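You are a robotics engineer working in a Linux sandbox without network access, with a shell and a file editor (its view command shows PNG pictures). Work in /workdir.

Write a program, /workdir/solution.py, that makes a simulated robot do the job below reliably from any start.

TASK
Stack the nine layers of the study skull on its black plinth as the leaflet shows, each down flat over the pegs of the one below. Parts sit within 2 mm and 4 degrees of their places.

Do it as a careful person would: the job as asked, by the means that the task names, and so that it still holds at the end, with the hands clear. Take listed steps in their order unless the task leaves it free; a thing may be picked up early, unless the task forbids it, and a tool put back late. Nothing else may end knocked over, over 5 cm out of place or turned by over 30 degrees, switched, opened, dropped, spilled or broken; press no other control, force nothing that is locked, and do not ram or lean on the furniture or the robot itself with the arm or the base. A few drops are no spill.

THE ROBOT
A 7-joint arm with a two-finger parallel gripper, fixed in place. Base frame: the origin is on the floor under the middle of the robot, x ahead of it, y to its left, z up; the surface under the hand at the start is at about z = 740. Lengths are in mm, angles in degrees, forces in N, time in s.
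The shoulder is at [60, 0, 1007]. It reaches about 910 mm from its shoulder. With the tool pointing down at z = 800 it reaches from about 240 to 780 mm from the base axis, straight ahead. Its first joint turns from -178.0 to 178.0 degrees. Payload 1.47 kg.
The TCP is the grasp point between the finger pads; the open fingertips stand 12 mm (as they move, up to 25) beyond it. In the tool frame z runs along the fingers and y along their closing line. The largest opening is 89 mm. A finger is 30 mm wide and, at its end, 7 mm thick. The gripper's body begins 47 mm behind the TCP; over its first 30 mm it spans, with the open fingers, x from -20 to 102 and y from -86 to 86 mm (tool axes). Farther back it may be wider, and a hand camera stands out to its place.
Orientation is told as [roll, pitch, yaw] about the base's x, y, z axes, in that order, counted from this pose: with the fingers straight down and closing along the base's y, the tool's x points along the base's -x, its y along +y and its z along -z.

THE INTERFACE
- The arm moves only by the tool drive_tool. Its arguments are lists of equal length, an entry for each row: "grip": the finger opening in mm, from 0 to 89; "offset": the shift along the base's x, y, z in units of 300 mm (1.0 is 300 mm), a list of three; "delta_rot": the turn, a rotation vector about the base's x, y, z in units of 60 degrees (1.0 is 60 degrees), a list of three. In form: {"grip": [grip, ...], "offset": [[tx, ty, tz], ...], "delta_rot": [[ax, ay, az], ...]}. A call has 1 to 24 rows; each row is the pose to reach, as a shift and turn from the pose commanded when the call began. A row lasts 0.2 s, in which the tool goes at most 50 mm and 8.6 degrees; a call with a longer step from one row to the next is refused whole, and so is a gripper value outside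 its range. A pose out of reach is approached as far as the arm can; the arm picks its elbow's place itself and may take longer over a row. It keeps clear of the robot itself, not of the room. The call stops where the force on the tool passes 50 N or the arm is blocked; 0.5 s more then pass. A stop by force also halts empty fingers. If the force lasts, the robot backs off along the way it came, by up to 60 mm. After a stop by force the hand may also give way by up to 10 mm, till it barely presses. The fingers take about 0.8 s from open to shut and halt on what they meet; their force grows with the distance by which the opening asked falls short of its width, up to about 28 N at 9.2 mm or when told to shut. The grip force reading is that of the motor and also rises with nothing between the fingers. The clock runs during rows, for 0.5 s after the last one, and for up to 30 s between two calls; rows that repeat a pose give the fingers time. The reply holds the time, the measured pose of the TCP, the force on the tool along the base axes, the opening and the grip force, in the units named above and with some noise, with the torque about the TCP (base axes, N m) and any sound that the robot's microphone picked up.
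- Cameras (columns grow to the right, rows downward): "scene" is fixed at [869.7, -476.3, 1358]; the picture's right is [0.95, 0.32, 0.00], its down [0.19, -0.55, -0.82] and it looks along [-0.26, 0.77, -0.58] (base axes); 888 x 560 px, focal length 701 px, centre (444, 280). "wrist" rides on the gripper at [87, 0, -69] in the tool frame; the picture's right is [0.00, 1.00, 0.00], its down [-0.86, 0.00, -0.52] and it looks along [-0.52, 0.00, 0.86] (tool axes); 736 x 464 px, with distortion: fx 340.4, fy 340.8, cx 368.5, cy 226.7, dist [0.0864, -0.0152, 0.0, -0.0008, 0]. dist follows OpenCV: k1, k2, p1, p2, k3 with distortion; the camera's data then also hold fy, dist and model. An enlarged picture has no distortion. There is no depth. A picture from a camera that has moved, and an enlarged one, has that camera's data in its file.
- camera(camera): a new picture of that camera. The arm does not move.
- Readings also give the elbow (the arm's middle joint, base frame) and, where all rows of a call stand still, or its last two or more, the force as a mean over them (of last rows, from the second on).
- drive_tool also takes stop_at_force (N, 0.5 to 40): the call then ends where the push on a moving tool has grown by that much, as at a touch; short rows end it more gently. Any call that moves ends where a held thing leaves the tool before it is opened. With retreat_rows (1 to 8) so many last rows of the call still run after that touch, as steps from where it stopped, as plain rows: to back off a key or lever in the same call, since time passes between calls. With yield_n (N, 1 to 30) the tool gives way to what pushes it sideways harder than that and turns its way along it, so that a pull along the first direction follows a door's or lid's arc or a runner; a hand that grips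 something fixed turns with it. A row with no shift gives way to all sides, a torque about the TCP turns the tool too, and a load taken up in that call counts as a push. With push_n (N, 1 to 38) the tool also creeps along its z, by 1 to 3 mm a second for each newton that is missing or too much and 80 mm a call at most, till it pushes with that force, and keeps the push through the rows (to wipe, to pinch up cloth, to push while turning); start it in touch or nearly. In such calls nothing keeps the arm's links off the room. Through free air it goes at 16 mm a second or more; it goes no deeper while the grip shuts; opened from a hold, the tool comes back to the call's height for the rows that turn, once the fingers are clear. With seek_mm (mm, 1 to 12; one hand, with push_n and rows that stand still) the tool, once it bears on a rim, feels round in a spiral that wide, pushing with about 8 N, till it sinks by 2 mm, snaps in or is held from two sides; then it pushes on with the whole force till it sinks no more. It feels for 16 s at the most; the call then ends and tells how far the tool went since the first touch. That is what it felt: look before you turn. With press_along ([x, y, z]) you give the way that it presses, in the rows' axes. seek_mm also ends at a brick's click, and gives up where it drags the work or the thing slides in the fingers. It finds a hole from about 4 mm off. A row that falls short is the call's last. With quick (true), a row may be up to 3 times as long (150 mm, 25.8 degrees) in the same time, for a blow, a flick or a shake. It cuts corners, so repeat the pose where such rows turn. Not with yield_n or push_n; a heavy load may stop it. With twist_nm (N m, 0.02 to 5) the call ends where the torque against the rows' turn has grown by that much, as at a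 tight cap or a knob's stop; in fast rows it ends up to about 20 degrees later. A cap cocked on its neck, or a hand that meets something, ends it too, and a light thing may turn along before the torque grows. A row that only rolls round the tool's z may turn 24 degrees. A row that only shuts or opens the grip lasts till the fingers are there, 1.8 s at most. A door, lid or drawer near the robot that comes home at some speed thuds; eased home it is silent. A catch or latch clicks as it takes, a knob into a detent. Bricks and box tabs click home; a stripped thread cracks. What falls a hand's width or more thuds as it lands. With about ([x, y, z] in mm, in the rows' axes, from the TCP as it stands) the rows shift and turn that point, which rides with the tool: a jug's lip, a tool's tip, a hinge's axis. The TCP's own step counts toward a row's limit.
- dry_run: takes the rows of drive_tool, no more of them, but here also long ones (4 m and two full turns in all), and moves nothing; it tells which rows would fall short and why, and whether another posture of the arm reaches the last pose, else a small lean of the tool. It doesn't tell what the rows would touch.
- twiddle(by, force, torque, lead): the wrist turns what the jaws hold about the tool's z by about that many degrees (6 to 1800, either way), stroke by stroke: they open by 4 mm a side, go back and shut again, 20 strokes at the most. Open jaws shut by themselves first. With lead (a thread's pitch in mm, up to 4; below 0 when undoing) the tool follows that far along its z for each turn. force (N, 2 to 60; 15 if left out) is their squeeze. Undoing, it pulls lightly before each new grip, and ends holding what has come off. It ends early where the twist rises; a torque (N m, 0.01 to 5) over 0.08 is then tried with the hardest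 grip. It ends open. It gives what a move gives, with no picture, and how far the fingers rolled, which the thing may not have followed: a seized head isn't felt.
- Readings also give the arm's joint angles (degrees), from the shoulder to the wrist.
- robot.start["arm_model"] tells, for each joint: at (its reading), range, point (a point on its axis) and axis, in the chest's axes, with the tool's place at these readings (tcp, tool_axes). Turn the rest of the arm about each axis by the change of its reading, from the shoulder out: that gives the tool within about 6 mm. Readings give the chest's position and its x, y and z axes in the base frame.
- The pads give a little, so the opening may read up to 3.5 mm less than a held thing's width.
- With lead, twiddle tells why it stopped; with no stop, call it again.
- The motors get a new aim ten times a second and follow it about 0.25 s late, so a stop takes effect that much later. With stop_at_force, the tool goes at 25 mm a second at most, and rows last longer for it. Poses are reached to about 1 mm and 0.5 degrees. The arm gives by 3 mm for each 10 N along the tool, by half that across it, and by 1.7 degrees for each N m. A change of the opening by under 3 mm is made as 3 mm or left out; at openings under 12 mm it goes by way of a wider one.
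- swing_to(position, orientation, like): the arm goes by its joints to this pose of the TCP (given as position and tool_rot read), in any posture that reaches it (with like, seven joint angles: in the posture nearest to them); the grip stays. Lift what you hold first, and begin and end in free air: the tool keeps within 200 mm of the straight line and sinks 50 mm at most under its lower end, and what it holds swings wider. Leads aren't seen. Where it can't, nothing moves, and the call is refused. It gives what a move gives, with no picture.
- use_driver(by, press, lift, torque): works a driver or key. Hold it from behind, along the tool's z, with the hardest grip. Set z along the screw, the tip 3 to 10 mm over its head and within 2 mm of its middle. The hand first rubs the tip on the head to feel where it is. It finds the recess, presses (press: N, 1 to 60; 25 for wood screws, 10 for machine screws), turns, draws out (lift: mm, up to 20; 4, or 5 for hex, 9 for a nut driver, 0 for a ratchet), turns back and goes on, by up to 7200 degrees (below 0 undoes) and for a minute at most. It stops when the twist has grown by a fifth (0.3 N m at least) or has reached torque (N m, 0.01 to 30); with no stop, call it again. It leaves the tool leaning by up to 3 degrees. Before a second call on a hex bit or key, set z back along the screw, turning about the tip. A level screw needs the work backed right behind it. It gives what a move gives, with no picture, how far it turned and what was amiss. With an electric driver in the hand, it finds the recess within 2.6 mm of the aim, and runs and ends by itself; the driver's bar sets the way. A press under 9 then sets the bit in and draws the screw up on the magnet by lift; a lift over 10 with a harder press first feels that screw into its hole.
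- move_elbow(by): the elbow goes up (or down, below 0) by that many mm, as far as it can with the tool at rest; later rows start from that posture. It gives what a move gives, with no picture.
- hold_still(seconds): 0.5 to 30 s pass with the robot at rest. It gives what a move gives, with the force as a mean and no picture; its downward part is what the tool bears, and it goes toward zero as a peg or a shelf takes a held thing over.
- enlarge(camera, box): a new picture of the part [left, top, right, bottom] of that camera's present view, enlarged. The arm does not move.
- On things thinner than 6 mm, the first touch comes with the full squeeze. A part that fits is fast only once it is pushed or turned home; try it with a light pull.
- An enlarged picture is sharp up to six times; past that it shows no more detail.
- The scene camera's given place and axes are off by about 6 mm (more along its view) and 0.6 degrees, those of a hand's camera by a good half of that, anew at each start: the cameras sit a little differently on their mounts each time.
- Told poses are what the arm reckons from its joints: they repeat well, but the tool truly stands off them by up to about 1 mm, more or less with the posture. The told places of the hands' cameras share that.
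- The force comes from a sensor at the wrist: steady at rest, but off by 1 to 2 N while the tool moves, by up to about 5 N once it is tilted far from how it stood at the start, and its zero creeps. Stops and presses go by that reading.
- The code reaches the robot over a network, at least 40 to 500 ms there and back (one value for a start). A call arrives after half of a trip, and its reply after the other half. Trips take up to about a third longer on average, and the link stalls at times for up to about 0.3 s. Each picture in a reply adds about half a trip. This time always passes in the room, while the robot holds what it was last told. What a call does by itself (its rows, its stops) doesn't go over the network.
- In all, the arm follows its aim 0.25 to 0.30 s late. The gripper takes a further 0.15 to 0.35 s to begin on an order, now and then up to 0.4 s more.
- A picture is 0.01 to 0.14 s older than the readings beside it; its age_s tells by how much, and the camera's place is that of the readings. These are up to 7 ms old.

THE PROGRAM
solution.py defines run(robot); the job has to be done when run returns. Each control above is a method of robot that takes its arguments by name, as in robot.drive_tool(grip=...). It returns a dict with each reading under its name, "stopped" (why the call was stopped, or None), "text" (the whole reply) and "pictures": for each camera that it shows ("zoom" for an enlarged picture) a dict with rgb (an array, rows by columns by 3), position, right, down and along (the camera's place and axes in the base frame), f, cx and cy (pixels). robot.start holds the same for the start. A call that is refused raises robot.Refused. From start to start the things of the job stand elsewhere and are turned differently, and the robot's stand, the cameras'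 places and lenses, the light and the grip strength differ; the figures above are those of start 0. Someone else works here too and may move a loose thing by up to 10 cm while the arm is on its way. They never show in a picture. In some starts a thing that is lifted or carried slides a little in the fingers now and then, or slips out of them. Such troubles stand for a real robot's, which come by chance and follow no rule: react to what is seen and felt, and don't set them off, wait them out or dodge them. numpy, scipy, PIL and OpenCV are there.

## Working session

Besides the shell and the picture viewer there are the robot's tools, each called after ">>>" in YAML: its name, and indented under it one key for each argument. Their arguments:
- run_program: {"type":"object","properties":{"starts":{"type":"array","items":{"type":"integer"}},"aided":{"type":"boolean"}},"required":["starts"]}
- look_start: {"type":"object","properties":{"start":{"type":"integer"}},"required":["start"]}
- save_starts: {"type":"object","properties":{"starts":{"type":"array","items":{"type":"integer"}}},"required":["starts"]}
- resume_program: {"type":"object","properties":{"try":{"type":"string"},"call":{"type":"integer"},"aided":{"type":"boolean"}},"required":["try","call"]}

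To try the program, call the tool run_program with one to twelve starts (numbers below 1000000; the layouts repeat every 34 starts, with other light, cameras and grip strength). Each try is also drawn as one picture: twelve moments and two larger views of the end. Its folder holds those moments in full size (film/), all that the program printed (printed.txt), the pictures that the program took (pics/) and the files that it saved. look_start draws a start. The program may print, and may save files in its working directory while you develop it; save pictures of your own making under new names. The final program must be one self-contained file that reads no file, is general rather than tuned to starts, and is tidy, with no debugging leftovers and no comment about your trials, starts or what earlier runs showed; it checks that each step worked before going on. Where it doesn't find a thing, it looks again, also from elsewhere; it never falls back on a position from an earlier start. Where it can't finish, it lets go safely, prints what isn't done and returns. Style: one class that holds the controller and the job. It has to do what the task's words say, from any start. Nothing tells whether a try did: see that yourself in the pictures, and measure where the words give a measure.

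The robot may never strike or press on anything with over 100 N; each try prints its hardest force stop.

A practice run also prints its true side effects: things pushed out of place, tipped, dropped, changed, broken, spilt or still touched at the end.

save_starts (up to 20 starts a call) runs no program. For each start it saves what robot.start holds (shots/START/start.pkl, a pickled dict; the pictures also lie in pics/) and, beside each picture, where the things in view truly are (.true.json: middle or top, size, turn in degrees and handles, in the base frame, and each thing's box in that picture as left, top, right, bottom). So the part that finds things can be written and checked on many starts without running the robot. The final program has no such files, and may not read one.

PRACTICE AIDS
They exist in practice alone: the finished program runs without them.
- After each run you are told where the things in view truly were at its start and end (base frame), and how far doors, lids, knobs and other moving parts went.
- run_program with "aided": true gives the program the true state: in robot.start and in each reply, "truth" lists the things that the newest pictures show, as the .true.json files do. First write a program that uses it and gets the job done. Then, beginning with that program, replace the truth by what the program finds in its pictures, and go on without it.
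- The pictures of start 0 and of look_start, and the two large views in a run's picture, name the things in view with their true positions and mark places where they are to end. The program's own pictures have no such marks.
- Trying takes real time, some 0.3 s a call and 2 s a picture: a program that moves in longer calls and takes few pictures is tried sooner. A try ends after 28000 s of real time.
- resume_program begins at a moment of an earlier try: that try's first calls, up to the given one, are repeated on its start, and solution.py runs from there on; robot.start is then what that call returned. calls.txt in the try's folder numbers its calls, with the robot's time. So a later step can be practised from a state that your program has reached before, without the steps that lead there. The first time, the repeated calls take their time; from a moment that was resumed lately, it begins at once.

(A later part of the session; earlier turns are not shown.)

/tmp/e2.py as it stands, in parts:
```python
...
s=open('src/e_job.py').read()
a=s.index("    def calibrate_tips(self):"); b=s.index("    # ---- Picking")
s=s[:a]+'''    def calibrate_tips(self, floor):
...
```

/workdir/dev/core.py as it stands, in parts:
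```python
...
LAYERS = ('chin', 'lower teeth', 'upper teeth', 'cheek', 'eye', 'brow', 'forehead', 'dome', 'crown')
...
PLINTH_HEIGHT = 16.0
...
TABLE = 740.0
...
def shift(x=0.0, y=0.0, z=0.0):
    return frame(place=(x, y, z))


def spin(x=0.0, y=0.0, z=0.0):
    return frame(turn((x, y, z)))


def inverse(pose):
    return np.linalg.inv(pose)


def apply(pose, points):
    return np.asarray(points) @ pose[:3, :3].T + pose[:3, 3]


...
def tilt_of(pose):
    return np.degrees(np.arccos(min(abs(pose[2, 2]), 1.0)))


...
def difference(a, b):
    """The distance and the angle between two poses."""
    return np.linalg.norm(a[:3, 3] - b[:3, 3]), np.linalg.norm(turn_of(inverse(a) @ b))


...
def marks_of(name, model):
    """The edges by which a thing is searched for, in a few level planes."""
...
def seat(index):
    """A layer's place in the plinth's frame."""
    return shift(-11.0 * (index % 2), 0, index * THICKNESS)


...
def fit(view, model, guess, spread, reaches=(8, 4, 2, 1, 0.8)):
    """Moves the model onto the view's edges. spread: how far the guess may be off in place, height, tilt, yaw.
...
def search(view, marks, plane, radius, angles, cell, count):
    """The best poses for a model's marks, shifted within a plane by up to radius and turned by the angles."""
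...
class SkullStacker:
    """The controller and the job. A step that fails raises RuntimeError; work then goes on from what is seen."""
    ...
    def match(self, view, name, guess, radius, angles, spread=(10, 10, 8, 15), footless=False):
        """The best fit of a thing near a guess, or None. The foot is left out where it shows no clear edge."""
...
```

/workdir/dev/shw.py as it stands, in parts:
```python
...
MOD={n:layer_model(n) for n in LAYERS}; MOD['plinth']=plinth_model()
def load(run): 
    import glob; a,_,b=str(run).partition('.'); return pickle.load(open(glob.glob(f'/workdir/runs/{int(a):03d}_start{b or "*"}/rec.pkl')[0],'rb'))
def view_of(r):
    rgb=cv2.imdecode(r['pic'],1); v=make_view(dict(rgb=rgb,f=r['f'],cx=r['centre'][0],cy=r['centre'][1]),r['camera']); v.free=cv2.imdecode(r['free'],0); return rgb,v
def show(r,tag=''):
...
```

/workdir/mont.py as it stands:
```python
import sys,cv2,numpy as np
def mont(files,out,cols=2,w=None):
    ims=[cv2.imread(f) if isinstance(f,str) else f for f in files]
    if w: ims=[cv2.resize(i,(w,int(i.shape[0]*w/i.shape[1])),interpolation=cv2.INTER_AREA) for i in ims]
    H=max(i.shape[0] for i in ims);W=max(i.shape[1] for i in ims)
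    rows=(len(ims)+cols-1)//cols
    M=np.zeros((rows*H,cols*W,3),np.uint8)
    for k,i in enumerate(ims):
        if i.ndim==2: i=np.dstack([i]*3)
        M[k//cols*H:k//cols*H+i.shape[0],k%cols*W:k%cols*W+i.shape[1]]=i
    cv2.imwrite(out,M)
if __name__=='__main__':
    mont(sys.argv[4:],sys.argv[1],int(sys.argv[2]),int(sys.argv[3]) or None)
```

```bash
cd /workdir; grep -n "FOUND\|SURVEY" runs/021_start*/trace.txt | cut -c1-150 | head -70; grep -n "TROUBLE" runs/021_start9/trace.txt | head -3; ls runs/021_start9/film runs/021_start9/pics | head -30
```

```text
runs/021_start19/trace.txt:4:SURVEY {'plint': 0.73, 'chin': 0.93, 'lower': 0.92, 'upper': 0.5, 'cheek': 0.94, 'eye': 0.95, 'brow': 0.58, 'foreh': 0.96
runs/021_start19/trace.txt:6:SURVEY {'plint': 0.74, 'chin': 0.93, 'lower': 0.92, 'upper': 0.76, 'cheek': 0.94, 'eye': 0.95, 'brow': 0.75, 'foreh': 0.9
runs/021_start19/trace.txt:8:SURVEY {'plint': 0.74, 'chin': 0.93, 'lower': 0.92, 'upper': 0.76, 'cheek': 0.94, 'eye': 0.95, 'brow': 0.75, 'foreh': 0.9
runs/021_start19/trace.txt:11:SURVEY {'plint': 0.74, 'chin': 0.93, 'lower': 0.92, 'upper': 0.86, 'cheek': 0.94, 'eye': 0.95, 'brow': 0.76, 'foreh': 0.
runs/021_start19/trace.txt:14:SURVEY {'plint': 0.74, 'chin': 0.93, 'lower': 0.92, 'upper': 0.86, 'cheek': 0.94, 'eye': 0.95, 'brow': 0.76, 'foreh': 0.
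runs/021_start19/trace.txt:16:SURVEY {'plint': 0.78, 'chin': 0.93, 'lower': 0.92, 'upper': 0.86, 'cheek': 0.94, 'eye': 0.95, 'brow': 0.76, 'foreh': 0.
runs/021_start19/trace.txt:17:SURVEY {'plint': 0.78, 'chin': 0.93, 'lower': 0.92, 'upper': 0.86, 'cheek': 0.94, 'eye': 0.95, 'brow': 0.76, 'foreh': 0.
runs/021_start19/trace.txt:69:SURVEY {'plint': 0.66}
runs/021_start19/trace.txt:78:FOUND 1 1 [4.39, -4.15, -0.79][0.0, 0.0, -2.41]
runs/021_start19/trace.txt:108:SURVEY {'plint': 0.68}
runs/021_start19/trace.txt:117:FOUND 2 2 [0.78, 0.85, 0.19][0.0, 0.0, -0.47]
runs/021_start19/trace.txt:192:SURVEY {'plint': 0.65}
runs/021_start19/trace.txt:202:FOUND 3 3 [1.48, -0.77, -0.58][0.0, 0.0, 0.44]
runs/021_start19/trace.txt:230:SURVEY {'plint': 0.64}
runs/021_start19/trace.txt:241:FOUND 4 4 [0.59, 0.39, -0.18][0.0, 0.0, 0.26]
runs/021_start19/trace.txt:287:SURVEY {'plint': 0.61}
runs/021_start19/trace.txt:299:FOUND 5 5 [-0.39, 0.01, -0.38][0.0, 0.0, 0.46]
runs/021_start19/trace.txt:327:SURVEY {'plint': 0.62}
runs/021_start19/trace.txt:340:FOUND 6 6 [1.64, 0.16, -0.17][0.0, 0.0, -0.04]
runs/021_start19/trace.txt:368:SURVEY {'plint': 0.61}
runs/021_start19/trace.txt:382:FOUND 7 7 [0.24, 0.28, -0.38][0.0, 0.0, 0.19]
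runs/021_start19/trace.txt:414:SURVEY {'plint': 0.61}
runs/021_start19/trace.txt:454:FOUND 8 8 [-0.45, -0.34, -0.7][0.0, 0.0, -0.72]
runs/021_start26/trace.txt:6:SURVEY {'plint': 0.61, 'chin': 0.5, 'lower': 0.94, 'upper': 0.86, 'cheek': 0.95, 'eye': 0.98, 'brow': 0.62, 'foreh': 0.98
runs/021_start26/trace.txt:8:SURVEY {'plint': 0.78, 'chin': 0.94, 'lower': 0.94, 'upper': 0.95, 'cheek': 0.95, 'eye': 0.98, 'brow': 0.95, 'foreh': 0.9
runs/021_start26/trace.txt:10:SURVEY {'plint': 0.78, 'chin': 0.94, 'lower': 0.94, 'upper': 0.95, 'cheek': 0.95, 'eye': 0.98, 'brow': 0.95, 'foreh': 0.
runs/021_start26/trace.txt:59:SURVEY {'plint': 0.84}
runs/021_start26/trace.txt:68:FOUND 1 1 [0.04, 0.26, -1.12][0.0, 0.0, 0.28]
runs/021_start26/trace.txt:98:SURVEY {'plint': 0.82}
runs/021_start26/trace.txt:107:FOUND 2 2 [0.79, 0.02, -0.22][0.0, 0.0, -0.62]
runs/021_start26/trace.txt:152:SURVEY {'plint': 0.72}
runs/021_start26/trace.txt:162:FOUND 3 3 [0.32, 0.34, -0.39][0.0, 0.0, -0.18]
runs/021_start26/trace.txt:190:SURVEY {'plint': 0.71}
runs/021_start26/trace.txt:201:FOUND 4 4 [-0.01, -0.79, -0.41][0.0, 0.0, 0.25]
runs/021_start26/trace.txt:229:SURVEY {'plint': 0.75}
runs/021_start26/trace.txt:241:FOUND 5 5 [-0.45, -0.75, -0.88][0.0, 0.0, 0.19]
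runs/021_start26/trace.txt:269:SURVEY {'plint': 0.73}
runs/021_start26/trace.txt:282:FOUND 6 6 [1.32, -0.67, -0.63][0.0, 0.0, -0.42]
runs/021_start26/trace.txt:312:SURVEY {'plint': 0.71}
runs/021_start26/trace.txt:326:FOUND 7 7 [-0.87, 0.91, -0.51][0.0, 0.0, 0.06]
runs/021_start26/trace.txt:358:SURVEY {'plint': 0.63}
runs/021_start26/trace.txt:373:FOUND 8 8 [0.88, -0.34, -0.4][0.0, 0.0, -0.22]
runs/021_start9/trace.txt:4:SURVEY {'plint': 0.5, 'chin': 0.94, 'lower': 0.93, 'upper': 0.9, 'cheek': 0.92, 'eye': 0.5, 'brow': 0.74, 'foreh': 0.55, '
runs/021_start9/trace.txt:6:SURVEY {'plint': 0.5, 'chin': 0.94, 'lower': 0.93, 'upper': 0.9, 'cheek': 0.92, 'eye': 0.5, 'brow': 0.74, 'foreh': 0.55, '
runs/021_start9/trace.txt:8:SURVEY {'plint': 0.67, 'chin': 0.94, 'lower': 0.93, 'upper': 0.91, 'cheek': 0.92, 'eye': 0.95, 'brow': 0.82, 'foreh': 0.93
runs/021_start9/trace.txt:11:SURVEY {'plint': 0.67, 'chin': 0.94, 'lower': 0.93, 'upper': 0.91, 'cheek': 0.92, 'eye': 0.95, 'brow': 0.82, 'foreh': 0.9
runs/021_start9/trace.txt:14:SURVEY {'plint': 0.67, 'chin': 0.94, 'lower': 0.93, 'upper': 0.91, 'cheek': 0.92, 'eye': 0.95, 'brow': 0.82, 'foreh': 0.9
runs/021_start9/trace.txt:64:SURVEY {'plint': 0.76}
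runs/021_start9/trace.txt:73:FOUND 1 1 [0.4, 0.33, -0.55][0.0, 0.0, 0.1]
runs/021_start9/trace.txt:105:SURVEY {'plint': 0.75}
runs/021_start9/trace.txt:114:FOUND 2 2 [0.01, -0.43, -0.5][0.0, 0.0, 0.17]
runs/021_start9/trace.txt:142:SURVEY {'plint': 0.7}
runs/021_start9/trace.txt:152:FOUND 3 3 [0.29, -0.5, -0.02][0.0, 0.0, -0.22]
runs/021_start9/trace.txt:199:SURVEY {'plint': 0.63}
runs/021_start9/trace.txt:210:FOUND 4 4 [-0.19, 0.06, 0.12][0.0, 0.0, 0.32]
runs/021_start9/trace.txt:240:SURVEY {'plint': 0.54}
runs/021_start9/trace.txt:242:SURVEY {'plint': 0.54}
runs/021_start9/trace.txt:244:SURVEY {'plint': 0.54}
runs/021_start9/trace.txt:247:SURVEY {'plint': 0.54}
runs/021_start9/trace.txt:250:SURVEY {'plint': 0.54}
runs/021_start9/trace.txt:252:SURVEY {'plint': 0.54}
runs/021_start9/trace.txt:253:SURVEY {'plint': 0.54}
runs/021_start9/trace.txt:265:FOUND 5 5 [0.06, -0.76, 0.2][0.0, 0.0, 0.33]
runs/021_start9/trace.txt:293:SURVEY {'plint': 0.5}
runs/021_start9/trace.txt:295:SURVEY {'plint': 0.5}
runs/021_start9/trace.txt:297:SURVEY {'plint': 0.5}
runs/021_start9/trace.txt:300:SURVEY {'plint': 0.5}
runs/021_start9/trace.txt:303:SURVEY {'plint': 0.5}
runs/021_start9/trace.txt:305:SURVEY {'plint': 0.55}
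runs/021_start9/trace.txt:306:SURVEY {'plint': 0.55}
165:TROUBLE
332:TROUBLE
382:TROUBLE
runs/021_start9/film:
00_0s.png
01_93s.png
02_195s.png
03_376s.png
04_661s.png
05_841s.png
06_1081s.png
07_1379s.png
08_1675s.png
09_1853s.png
10_2030s.png
11_2154s.png

runs/021_start9/pics:
000_scene.json
000_scene.png
000_wrist.json
000_wrist.png
005_zoom.json
005_zoom.png
008_zoom.json
008_zoom.png
011_zoom.json
011_zoom.png
015_zoom.json
015_zoom.png
019_zoom.json
019_zoom.png
022_zoom.json
```

View /workdir/runs/021_start9/film.png

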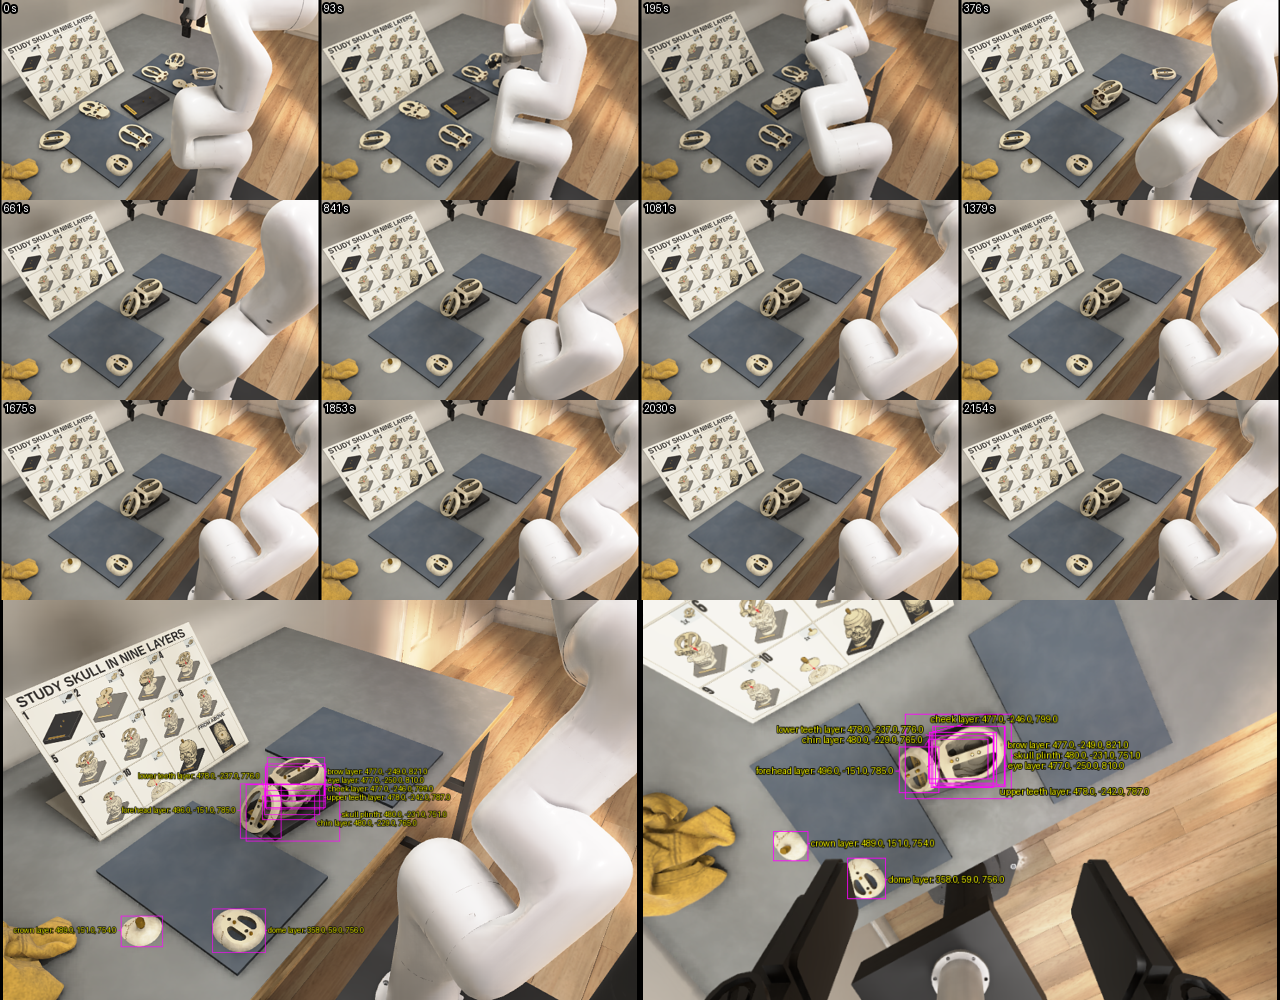

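```bash
cd /workdir && sed -n 318,345p runs/021_start9/trace.txt | cut -c1-250; sed -n 156,168p runs/021_start9/trace.txt | cut -c1-250; echo; sed -n 40,62p runs/021_start19/trace.txt | cut -c1-220
```

```text
 located [477.21, -247.35, 811.33][0.2, -0.12, 79.21]
FOUND 6 6 [-0.16, 0.13, -0.6][0.0, 0.0, -0.2]
   . 208 drive 10 457.1 [428.5, -220.5, 1079.8] [-0.5, -0.1, 149.2] F [0.1, -0.3, -0.4] w 88.7 ff 0.0 q [11, -12, -37, 108, -7, 81, 6]  mean force: [-0.07, -0.3, -0.31]
   . 209 swing 0 458.8 [428.9, -221.1, 1080.2] [-0.5, -0.1, 149.3] F [0.1, -0.2, -0.2] w 88.7 ff 0.1 q [-29, -9, -2, 108, 0, 81, 0]  
PICK forehead
   . 210 drive 20 464.9 [605.9, 121.1, 813.3] [1.4, -1.4, -135.4] F [-0.2, -0.4, -0.5] w 23.9 ff 0.1 q [-3, 29, 18, 105, -15, 48, -22]  mean force: [-0.07, -0.26, -0.42]
 M 109 sight forehead sup 0.98 sc 0.86 vs guess [4.77, -5.83, 4.5][1.2, -1.39, -0.48] z 747.63 tilt 0.12
 HOLD x -14 pitch 0 open 24 cost 0.0 firm True direct True r/roll [566.  32.]
   . 212 drive 4 466.5 [612.8, 118.7, 791.1] [-0.2, 0.3, -135.3] F [0.1, -0.3, -0.5] w 23.9 ff 0.1 q [-5, 32, 19, 105, -14, 45, -24]  mean force: [-0.07, -0.34, -0.41]
   . 213 drive 15 470.9 [613.3, 120.2, 776.1] [-0.2, 0.2, -135.8] F [0.0, -0.3, -0.2] w 23.9 ff 0.1 q [-4, 34, 18, 105, -14, 43, -23]  mean force: [-0.17, -0.38, -0.21]
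 feel_down left 0.09 xy [0.14 0.94]
   . 214 drive 1 472.1 [613.3, 120.2, 776.0] [-0.3, 0.2, -135.8] F [-0.1, -0.3, -0.4] w 13.9 ff 27.8 q [-4, 34, 18, 105, -14, 43, -23]  mean force: [-0.08, -0.38, -0.22]
   . 215 drive 6 473.9 [613.4, 119.8, 791.0] [-0.2, 0.3, -135.8] F [-0.2, -0.5, -0.8] w 13.9 ff 28.2 q [-4, 33, 18, 105, -14, 45, -23]  mean force: [-0.19, -0.42, -0.75]
   . 216 drive 22 477.7 [446.0, -176.6, 880.4] [0.1, -0.2, -109.8] F [-0.3, -0.4, -0.4] w 0.0 ff 21.7 q [-36, -2, 12, 134, 0, 47, -95] stopped in row 17: the held thing left the tool; the commanded pose is now the measured one stopped in row 17: the 
TROUBLE
   . 217 drive 6 479.5 [446.2, -176.5, 905.8] [0.1, -0.3, -109.8] F [-0.3, -0.4, -0.2] w 0.0 ff 22.1 q [-36, -4, 12, 132, 1, 52, -95]  mean force: [-0.14, -0.34, -0.33]
LOCATE forehead
   . 218 drive 19 485.0 [450.6, -164.9, 932.7] [0.1, 0.3, 157.2] F [-0.2, -0.4, -0.3] w 88.7 ff 0.0 q [-38, -7, 14, 130, 2, 56, -2]  mean force: [-0.15, -0.41, -0.34]
 M 110 locate forehead NONE
 M 111 locate forehead NONE
 M 112 locate forehead NONE
 M 113 locate forehead NONE
 M 114 locate forehead NONE
 M 115 locate forehead NONE
 M 116 locate forehead NONE
 M 117 locate forehead NONE
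 M 118 locate forehead NONE
   . 220 drive 20 491.2 [451.0, -164.6, 933.5] [0.2, -0.1, -102.6] F [-0.1, -0.3, -0.2] w 88.7 ff 0.1 q [-30, -7, 7, 130, 1, 56, -101]  mean force: [-0.13, -0.36, -0.27]
   . 104 drive 17 243.1 [568.5, -404.9, 814.6] [-0.3, -1.4, 179.7] F [0.1, -0.2, -0.3] w 22.0 ff 0.1 q [-37, 46, -2, 75, 1, 60, -38]  mean force: [0.07, -0.31, -0.39]
 M 46 sight cheek sup 0.94 sc 0.77 vs guess [-6.89, 5.05, 4.07][0.13, 1.9, 0.47] z 748.20 tilt 0.16
 HOLD x -4 pitch 0 open 22 cost 0.0 firm True direct True r/roll [658.  39.]
   . 106 drive 4 244.8 [574.7, -410.3, 791.6] [-0.3, -0.2, -179.8] F [-0.1, -0.2, -0.3] w 22.0 ff 0.0 q [-38, 49, -1, 74, 1, 57, -39]  mean force: [-0.01, -0.25, -0.21]
   . 107 drive 15 248.4 [574.8, -410.0, 776.8] [0.1, 0.0, -179.8] F [-0.2, -0.2, -0.4] w 22.0 ff 0.1 q [-38, 50, -1, 76, 1, 55, -39]  mean force: [-0.08, -0.19, -0.23]
 feel_down left 0.18 xy [-0.02 -0.15]
   . 108 drive 1 249.8 [574.8, -410.0, 776.8] [0.1, 0.0, -179.6] F [0.0, -0.3, -0.4] w 13.9 ff 27.6 q [-38, 50, -1, 76, 1, 55, -40]  mean force: [-0.13, -0.14, -0.24]
   . 109 drive 6 251.7 [574.7, -409.9, 791.7] [0.1, 0.0, -179.6] F [-0.3, -0.3, -1.1] w 13.9 ff 28.1 q [-38, 48, -1, 76, 1, 56, -40]  mean force: [-0.15, -0.19, -1.02]
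   . 110 drive 20 252.9 [544.5, -384.4, 834.8] [0.1, 0.2, 166.0] F [0.2, -0.1, -0.1] w 0.0 ff 22.8 q [-35, 36, -4, 88, 3, 55, -26] stopped in row 4: the held thing left the tool; the commanded pose is now the measured one stopped in row 4: the held t
TROUBLE
   . 111 drive 6 254.7 [544.1, -384.7, 860.1] [0.1, 0.2, 166.0] F [-0.2, -0.2, -0.4] w 0.0 ff 22.9 q [-35, 34, -4, 87, 3, 58, -26]  mean force: [-0.09, -0.07, -0.21]
LOCATE cheek
   . 112 drive 9 258.4 [541.7, -383.1, 899.3] [-0.1, 0.1, 141.4] F [-0.1, -0.1, -0.3] w 88.3 ff 0.0 q [-32, 32, -9, 85, 5, 64, -3]  mean force: [-0.12, -0.12, -0.31]

   . 35 drive 22 103.4 [628.2, 47.4, 760.6] [0.0, -0.2, -135.2] F [-1.4, -0.7, 2.7] w 86.4 ff 1.3 q [22, 37, -20, 103, 17, 42, -51]  
   . 36 drive 6 105.1 [627.5, 48.2, 761.7] [0.1, -0.1, -135.0] F [-5.7, -0.3, 8.9] w 82.9 ff 6.5 q [22, 37, -20, 104, 17, 42, -51] stopped in row 4: the force on the tool changed by as much as was asked; the commanded po
 feel_down left 7.34 xy [-0.5  0.9]
TIPS 0.34 True
   . 37 drive 9 107.8 [628.2, 46.9, 768.1] [0.4, -0.2, -135.4] F [0.1, -0.1, 0.2] w 85.8 ff 0.1 q [23, 36, -20, 104, 16, 43, -50]  mean force: [0.02, 0.04, 0.15]
 feel_down left -1.84 xy [ 0.16 -0.43]
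   . 38 drive 1 110.3 [628.6, 47.1, 768.4] [0.4, -0.4, -135.4] F [-0.2, 0.0, 0.0] w 72.0 ff 27.8 q [23, 36, -20, 103, 16, 43, -50]  mean force: [-0.2, 0.08, 0.14]
   . 39 drive 6 112.5 [628.1, 46.9, 782.8] [0.4, -0.4, -135.4] F [0.0, 0.2, -0.6] w 72.0 ff 27.7 q [23, 35, -20, 103, 16, 45, -50]  mean force: [-0.1, 0.19, -0.6]
   . 40 drive 12 115.8 [660.0, 174.7, 837.1] [0.3, -0.3, -155.6] F [-0.5, 0.4, -0.2] w 72.0 ff 27.6 q [32, 40, -21, 85, 16, 58, -17]  mean force: [-0.31, 0.35, -0.35]
 M 7 measure_held chin sup 0.89 sc 0.75 vs guess [-0.31, 0.56, -0.3][0.03, -0.06, 0.12] z 816.53 tilt 0.21
 M 8 measure_stack pegs sup 0.99 sc 0.75 vs guess [-0.65, 0.71, 0.93][-0.13, -0.09, -0.25] z 756.93 tilt 0.16
   . 43 drive 7 119.5 [612.6, 280.0, 788.3] [0.3, 0.0, -155.9] F [-0.2, 0.4, -0.5] w 72.0 ff 27.6 q [43, 43, -20, 89, 17, 52, -7]  mean force: [-0.21, 0.41, -0.56]
 M 9 measure_held chin sup 0.97 sc 0.83 vs guess [-0.03, -0.03, 0.42][-0.04, 0.0, 0.01] z 768.26 tilt 0.11
   . 45 drive 4 121.9 [612.8, 280.0, 788.3] [0.3, 0.0, -155.9] F [-0.3, 0.3, -0.5] w 72.0 ff 28.0 q [43, 43, -20, 89, 17, 52, -7]  mean force: [-0.17, 0.3, -0.5]
   . 46 drive 19 124.8 [612.3, 279.8, 781.0] [0.3, 0.0, -155.9] F [-0.3, 0.4, -0.6] w 72.0 ff 28.1 q [42, 43, -20, 89, 17, 51, -7] stopped in row 10: the force on the tool changed by as much as was asked; the commanded p
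 feel_down left 12.0 xy [-0.32 -0.12]
   . 47 drive 2 142.7 [607.1, 282.3, 775.9] [0.6, -0.1, -158.6] F [-1.1, -4.5, 6.9] w 72.0 ff 28.2 q [42, 43, -19, 90, 16, 50, -3]  mean force: [-0.65, -0.25, 5.34] the tool went since the first touch: [-5.5, 2.4, -0.6]
   T moved plinth [626.0, 287.0, 751.0] -65.0 -> [621.0, 288.0, 751.0] -68.0 0
SEEK ['the tool went since the first touch: [-5.5, 2.4, -0.6]'] None
   . 48 drive 1 144.7 [607.1, 282.7, 775.9] [0.6, -0.1, -158.6] F [-0.1, 0.2, -0.1] w 86.1 ff 0.0 q [42, 43, -19, 90, 16, 50, -3]  mean force: [-0.1, 0.22, 0.12]
   . 49 drive 6 146.8 [604.1, 287.4, 787.7] [0.1, -0.2, -158.1] F [-0.2, 0.4, 0.0] w 86.1 ff 0.0 q [43, 42, -18, 90, 16, 51, -3]  mean force: [-0.29, 0.36, 0.13]
   . 50 drive 1 148.5 [604.1, 287.4, 787.6] [0.1, -0.2, -158.1] F [-0.4, 0.3, 0.1] w 89.0 ff 0.1 q [43, 42, -18, 90, 16, 51, -3]  mean force: [-0.26, 0.36, 0.09]
   . 51 drive 9 151.3 [637.5, 290.8, 887.7] [0.1, 10.3, -155.6] F [0.0, 0.3, 0.0] w 89.0 ff 0.0 q [42, 32, -20, 90, 13, 49, -5]  mean force: [0.11, 0.36, 0.1]
```

```bash
cd /workdir && sed -n 117,165p runs/021_start19/trace.txt | cut -c1-230; grep -h -B1 -A3 "left the tool\|leaves the tool\|slipped" runs/01[1-9]*/trace.txt | grep "^   \." | grep -i "left\|leaves" | cut -c1-120 | head -5
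```

```text
FOUND 2 2 [0.78, 0.85, 0.19][0.0, 0.0, -0.47]
   . 79 drive 14 215.3 [442.7, 196.4, 1080.4] [-0.2, 0.1, -152.8] F [-0.4, 0.3, 0.2] w 88.3 ff 0.1 q [56, -11, -26, 108, -4, 81, 4]  mean force: [-0.26, 0.37, 0.33]
   . 80 swing 0 217.1 [442.9, 196.0, 1080.3] [-0.2, 0.1, -152.8] F [-0.3, 0.5, 0.3] w 88.3 ff 0.1 q [29, -10, -1, 109, 0, 81, 0]  
PICK upper teeth
   . 81 drive 22 224.0 [866.5, 53.9, 829.1] [-0.1, 30.0, -166.8] F [0.0, 0.4, 0.1] w 17.6 ff 0.1 q [5, 62, -3, 56, 14, 33, -19]  mean force: [-0.03, 0.53, 0.17]
 M 32 sight upper teeth sup 0.85 sc 0.63 vs guess [2.97, -0.1, 0.54][0.02, -0.78, -0.35] z 747.73 tilt 0.71
 HOLD x -30 pitch 30 open 18 cost 74.8 firm False direct False r/roll [809.   9.]
   . 83 drive 4 226.4 [866.9, 56.2, 802.8] [-0.8, 30.1, -167.0] F [-0.2, 0.5, 0.2] w 17.6 ff 0.1 q [4, 64, -2, 56, 14, 31, -20]  mean force: [-0.23, 0.56, 0.31]
   . 84 drive 15 230.4 [867.1, 55.5, 787.5] [-0.8, 30.1, -167.5] F [0.1, 0.6, 0.3] w 17.6 ff 0.1 q [4, 66, -2, 55, 14, 30, -19]  mean force: [-0.01, 0.51, 0.32]
 feel_down left 0.09 xy [-0.08 -0.48]
   . 85 drive 1 232.1 [867.6, 55.4, 790.6] [-0.8, 30.3, -167.5] F [-0.4, 0.5, 3.1] w 0.0 ff 22.2 q [4, 66, -2, 55, 14, 30, -19]  mean force: [-0.26, 0.47, 1.95]
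   T moved upper teeth [877.0, 82.0, 757.0] 164.0 -> [880.0, 82.0, 757.0] 165.0 0
   . 86 drive 1 233.9 [867.3, 55.7, 787.2] [-0.7, 30.3, -167.5] F [0.1, 0.3, 0.5] w 17.9 ff 0.3 q [4, 66, -2, 56, 14, 29, -19]  mean force: [-0.27, 0.46, 1.74]
   T moved upper teeth [880.0, 82.0, 757.0] 165.0 -> [882.0, 80.0, 757.0] 164.0 0
TROUBLE
   . 87 drive 6 236.0 [867.4, 55.9, 812.4] [-0.8, 30.3, -167.5] F [0.0, 0.5, 0.2] w 17.9 ff 0.0 q [4, 63, -2, 56, 14, 31, -19]  mean force: [-0.01, 0.59, 0.3]
PICK upper teeth
   . 88 drive 7 238.4 [877.9, 92.2, 830.3] [-0.5, 30.3, -167.3] F [0.0, 0.6, 0.4] w 17.9 ff 0.0 q [8, 67, -4, 47, 12, 36, -14]  mean force: [-0.12, 0.54, 0.37]
 M 33 sight upper teeth sup 0.94 sc 0.55 vs guess [-0.9, -4.14, -0.35][0.36, 0.5, 0.81] z 747.36 tilt 0.50
 HOLD x 8 pitch 30 open 18 cost 76.6 firm False direct False r/roll [827.   8.]
   . 90 drive 4 240.8 [882.8, 90.2, 802.5] [-0.5, 29.8, -166.3] F [0.3, 0.8, 0.6] w 17.9 ff 0.3 q [7, 73, -4, 41, 12, 38, -15]  mean force: [0.24, 0.8, 0.5]
   . 91 drive 15 244.8 [881.6, 90.2, 787.1] [-0.5, 29.8, -166.3] F [0.0, 0.6, 0.4] w 17.9 ff 0.0 q [7, 74, -3, 41, 12, 36, -15]  mean force: [-0.09, 0.63, 0.49]
 feel_down left -0.36 xy [-0.56 -0.35]
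   . 92 drive 1 246.3 [882.0, 90.3, 790.3] [-0.5, 30.0, -166.3] F [-0.5, 0.4, 3.6] w 0.0 ff 22.2 q [7, 74, -3, 41, 12, 36, -15]  mean force: [-0.39, 0.5, 2.06]
   T moved upper teeth [882.0, 80.0, 757.0] 164.0 -> [884.0, 81.0, 757.0] 164.0 0
   . 93 drive 1 247.9 [881.9, 90.6, 787.1] [-0.4, 29.5, -166.2] F [-0.1, 0.8, 1.0] w 17.9 ff 0.0 q [7, 75, -4, 39, 12, 37, -15]  mean force: [-0.38, 0.58, 1.85]
   T moved upper teeth [884.0, 81.0, 757.0] 164.0 -> [886.0, 77.0, 757.0] 163.0 0
TROUBLE
   . 94 drive 6 250.0 [881.8, 90.3, 812.2] [-0.3, 29.5, -166.2] F [-0.1, 0.6, 0.2] w 17.9 ff 0.1 q [7, 72, -4, 41, 12, 39, -14]  mean force: [-0.1, 0.63, 0.27]
PICK upper teeth
   . 95 drive 10 253.0 [871.5, 55.1, 829.1] [-0.9, 29.7, 173.5] F [-0.1, 0.3, 0.3] w 17.9 ff 0.1 q [12, 64, -14, 53, 11, 34, 8]  mean force: [-0.01, 0.24, 0.22]
 M 34 sight upper teeth sup 0.92 sc 0.67 vs guess [-1.2, -5.7, -0.06][-0.19, 0.15, -1.25] z 747.25 tilt 0.27
 HOLD x -30 pitch 30 open 18 cost 124.8 firm False direct False r/roll [818. -11.]
   . 97 drive 4 255.5 [876.5, 52.2, 803.0] [0.2, 29.6, 172.7] F [-0.1, 0.4, 0.0] w 17.9 ff 0.0 q [12, 69, -16, 48, 10, 35, 10]  mean force: [-0.05, 0.49, 0.22]
   . 98 drive 16 259.6 [876.3, 52.5, 787.1] [0.2, 29.7, 172.7] F [0.1, 0.3, 1.1] w 17.9 ff 0.0 q [12, 71, -16, 48, 10, 34, 11]  mean force: [0.02, 0.37, 0.91]
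 feel_down left -0.2 xy [0.28 0.31]
   . 99 drive 1 261.4 [875.8, 52.5, 786.8] [0.2, 29.7, 172.7] F [0.1, 0.9, 2.0] w 6.1 ff 27.3 q [12, 71, -16, 48, 10, 33, 11]  mean force: [-0.02, 0.66, 1.8]
   . 100 drive 6 263.5 [875.7, 52.0, 801.7] [0.2, 29.7, 172.7] F [-0.1, 0.5, -0.3] w 6.1 ff 27.2 q [12, 69, -16, 49, 10, 34, 10]  mean force: [-0.07, 0.49, -0.47]
SET ASIDE
   . 101 drive 13 267.8 [632.2, 37.7, 807.4] [-0.1, 30.1, 166.4] F [-0.4, 0.5, -0.3] w 6.1 ff 27.4 q [37, 27, -30, 129, 12, 0, 15]  mean force: [-0.09, 0.49, -0.28]
   . 102 drive 22 272.8 [632.7, 37.5, 787.2] [-0.1, 30.1, 166.3] F [0.1, 0.4, 0.3] w 6.1 ff 27.5 q [34, 30, -26, 129, 12, -3, 15] stopped in row 21: the force on the tool changed by as much as was asked; the commanded pose now lie
 feel_down left 11.83 xy [ 0.5 -0.2]
   . 103 drive 1 274.4 [632.0, 37.0, 787.8] [-0.1, 30.1, 166.3] F [0.1, 0.3, 1.1] w 17.9 ff 0.1 q [34, 30, -26, 129, 12, -3, 15]  mean force: [-0.02, 0.52, 0.77]
   T moved upper teeth [646.0, 62.0, 757.0] 157.0 -> [644.0, 56.0, 757.0] 157.0 0
   . 104 drive 6 276.5 [632.3, 37.8, 804.0] [-0.1, 30.1, 166.3] F [0.0, 0.3, 0.1] w 17.9 ff 0.1 q [36, 27, -29, 129, 12, -1, 15]  mean force: [-0.09, 0.39, 0.25]
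   . 105 drive 1 278.6 [632.3, 37.8, 803.9] [-0.1, 30.1, 166.3] F [-0.2, 0.3, 0.3] w 89.0 ff 0.0 q [36, 27, -29, 129, 12, -1, 15]  mean force: [-0.11, 0.33, 0.25]
PICK upper teeth
   . 106 drive 22 283.9 [640.4, 50.8, 819.9] [-0.1, 0.0, 66.6] F [-0.3, 0.5, 0.1] w 19.5 ff 0.1 q [41, 40, -44, 98, 33, 55, 98]  
   . 107 drive 4 285.7 [640.9, 51.6, 819.2] [0.0, -0.1, 66.6] F [-0.1, 0.3, 0.1] w 19.5 ff 0.1 q [41, 40, -44, 98, 33, 55, 98]  mean force: [-0.18, 0.41, 0.14]
   . 72 drive 12 149.6 [671.1, 89.9, 816.6] [-0.4, 36.5, -142.1] F [0.3, -0.1, 0.1] w 0.0 q [-10, 29, 20, 115, 59, 11, -
   . 126 drive 19 249.4 [490.6, 305.6, 846.7] [-0.3, 0.3, -96.3] F [-0.5, -0.1, -0.1] w 0.0 q [33, 19, 3, 113, -1, 48, -
   . 159 drive 19 312.8 [700.9, 152.4, 857.1] [0.1, -0.3, -137.0] F [0.4, 0.1, 0.5] w 0.0 q [19, 44, -8, 72, 6, 65, -33]
   . 202 drive 21 414.0 [505.9, 396.7, 878.6] [0.0, 0.1, -115.7] F [0.1, -0.1, -0.9] w 0.0 q [27, 30, 18, 92, -10, 59, -
   . 81 drive 6 195.9 [867.4, 56.0, 801.9] [-0.3, 30.2, -166.3] F [-0.3, 0.3, 0.3] w 0.0 q [11, 66, -15, 54, 32, 33, -28
```

```bash
cd /workdir && cat > dev/t_lean.py <<'E'
import sys,time; sys.path[:0]=['/workdir','/workdir/dev']
from shw import *
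R=load('21.9'); j=SimpleNamespace(models=MOD,held=None)
sv=[r for r in R if r['who']=='survey']
for r in sv[:22]:
    v=view_of(r)[1]; plane=shift(*r['middle'][:2,3],TABLE+PLINTH_HEIGHT); o=[]
    for g in search(v,marks_of('plinth',MOD['plinth']),plane,480,range(0,360,5),2.5,4):
        f=fit(v,MOD['plinth'],g,(10,4,4,10),(6,3,2,1.5)); d=difference(f.pose,r['guess']); o.append((round(float(f.score),2),d[0]<20 and d[1]<10))
    print(r['stacked'],[(a,int(b)) for a,b in o])
P=[r for r in R if r['who']=='is_seated' and r['name']=='plinth'][-1]['found']
L=[(i,r) for i,r in enumerate(R) if r['who']=='locate' and r['name']=='forehead'][:27:9]
stack=np.vstack([apply(P@seat(i),MOD[LAYERS[i]][::4,:3]) for i in range(6)]); ims=[]
for i,r in L:
    v=view_of(r)[1]; last=r['guess']; res=[]; t0=time.time(); n=0
    for tilt in (14,26,38,50,62,74):
        for az in np.arange(0,360,12/np.sin(np.radians(tilt))):
            pl=spin(z=az)@spin(y=tilt); touch=stack[(stack@pl[:3,2]).argmax()]; pl=shift(*touch)@pl
            e=apply(inverse(pl),v.camera[:3,3])
            if e[2]<.35*np.linalg.norm(e): continue
            f=SkullStacker.match(j,v,'forehead',pl,80,range(0,360,6)); n+=1
            if f: res.append((round(float(f.score),2),round(float(f.support),2),tilt,round(az),f.pose))
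    res.sort(key=lambda a:-a[0]); print(i,n,round(time.time()-t0),[(*a[:4],a[4][:3,3].round().tolist(),round(tilt_of(a[4]))) for a in res[:8]])
    r=dict(r,found=res[0][4] if res else None); ims.append(show(r,str(i)))
mont(ims,'a.png',2,736)
E
python3 dev/t_lean.py; python3 -c "
import pickle; s=pickle.load(open('shots/0/start.pkl','rb')); print(s['arm_model']['range'])"
```

```text
1 [(0.76, 1), (0.27, 0), (0.39, 0), (0.23, 0)]
2 [(0.75, 1), (0.28, 0), (0.39, 0), (0.22, 0)]
3 [(0.7, 1), (0.48, 0), (0.28, 0), (0.27, 0)]
4 [(0.63, 1), (0.29, 0), (0.33, 0), (0.29, 0)]
5 [(0.54, 1), (0.25, 0), (0.29, 0), (0.3, 0)]
5 [(0.37, 1), (0.28, 0), (0.23, 0), (0.25, 0)]
5 [(0.4, 1), (0.3, 0), (0.27, 0), (0.28, 0)]
5 [(0.4, 0), (0.37, 0), (0.36, 0), (0.38, 0)]
5 [(0.22, 0), (0.26, 0), (0.17, 0), (0.28, 0)]
5 [(0.49, 1), (0.29, 0), (0.12, 0), (0.12, 0)]
5 [(0.4, 1), (0.23, 0), (0.27, 0), (0.27, 0)]
6 [(0.49, 1), (0.25, 0), (0.42, 0), (0.23, 0)]
6 [(0.42, 1), (0.24, 0), (0.24, 0), (0.37, 0)]
6 [(0.44, 1), (0.24, 0), (0.15, 0), (0.24, 0)]
6 [(0.39, 0), (0.35, 0), (0.26, 0), (0.3, 0)]
6 [(0.24, 0), (0.26, 0), (0.28, 0), (0.31, 0)]
6 [(0.55, 1), (0.31, 0), (0.11, 0), (0.11, 0)]
6 [(0.48, 0), (0.21, 0), (0.33, 0), (0.21, 0)]
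6 [(0.45, 1), (0.42, 0), (0.27, 0), (0.2, 0)]
6 [(0.26, 1), (0.28, 0), (0.32, 0), (0.2, 0)]
6 [(0.17, 1), (0.26, 0), (0.25, 0), (0.19, 0)]
6 [(0.4, 0), (0.37, 0), (0.41, 0), (0.29, 0)]
110 60 5 [(0.9, 0.9, 38, 58, [497.0, -147.0, 769.0], 48), (0.9, 0.9, 38, 78, [497.0, -147.0, 769.0], 48), (0.9, 0.9, 38, 97, [497.0, -147.0, 769.0], 48), (0.9, 0.9, 50, 47, [497.0, -147.0, 769.0], 48), (0.9, 0.9, 50, 78, [497.0, -147.0, 769.0], 48), (0.9, 0.9, 50, 94, [497.0, -147.0, 769.0], 48)]
119 60 5 [(0.84, 0.84, 38, 78, [496.0, -147.0, 769.0], 48), (0.84, 0.84, 50, 47, [496.0, -147.0, 769.0], 48), (0.84, 0.84, 50, 63, [496.0, -147.0, 769.0], 48), (0.84, 0.84, 50, 78, [496.0, -147.0, 769.0], 48), (0.84, 0.84, 50, 94, [496.0, -147.0, 769.0], 48), (0.84, 0.84, 50, 110, [496.0, -147.0, 769.0], 48), (0.78, 0.78, 38, 58, [496.0, -147.0, 769.0], 47)]
128 61 6 [(0.88, 0.88, 50, 94, [496.0, -148.0, 769.0], 48)]
[[-175.0, 175.0], [-116.0, 118.0], [-175.0, 175.0], [-3.0, 181.0], [-175.0, 175.0], [-95.0, 178.0], [-175.0, 175.0]]
```

View /workdir/a.png

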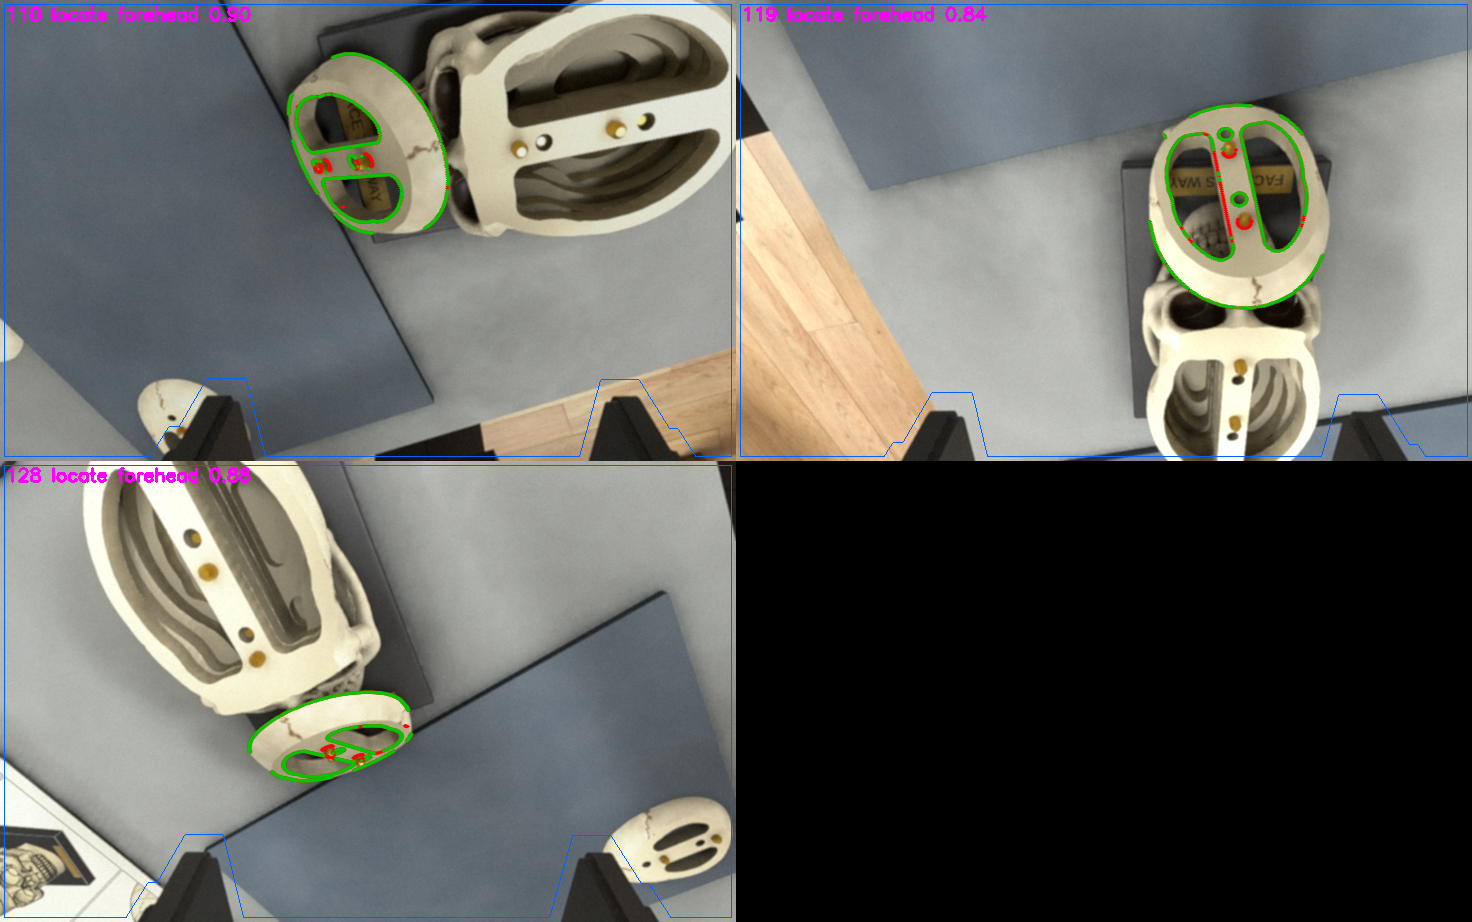

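```bash
cd /workdir && sed -n 414,454p runs/021_start19/trace.txt | grep -v "^   \." | grep -v NONE| cut -c1-170; sed -n 358,373p runs/021_start26/trace.txt | grep -v "^   \." | grep -v NONE| cut -c1-170; grep -h "is_seated plinth" runs/021*/trace.txt | awk '{printf $6" "}'
```

```text
SURVEY {'plint': 0.61}
LOCATE dome
 M 154 locate dome sup 0.60 sc 0.60 vs guess [3.55, 1.98, -6.63][-0.2, 0.57, -158.97] z 833.37 tilt 0.43
 located [636.57, 295.56, 833.37][-0.2, 0.57, -158.97]
FOUND 8 8 [-0.45, -0.34, -0.7][0.0, 0.0, -0.72]
SURVEY {'plint': 0.63}
LOCATE dome
 M 129 locate dome sup 0.61 sc 0.61 vs guess [-0.82, -0.24, 30.16][0.28, 0.58, 177.41] z 834.16 tilt 0.41
 M 130 locate dome sup 0.60 sc 0.60 vs guess [-0.74, -0.25, 18.29][0.09, 0.58, 177.41] z 834.29 tilt 0.38
 located [549.13, -148.87, 834.16][0.28, 0.58, 177.41]
FOUND 8 8 [0.88, -0.34, -0.4][0.0, 0.0, -0.22]
0.90 0.88 0.87 0.84 0.86 0.92 0.86 0.96 0.95 0.95 0.89 0.89 0.88 0.87 0.84 0.84 0.84 0.86 0.86 0.86 0.77 0.77 0.77 0.70 0.72 0.75 
```

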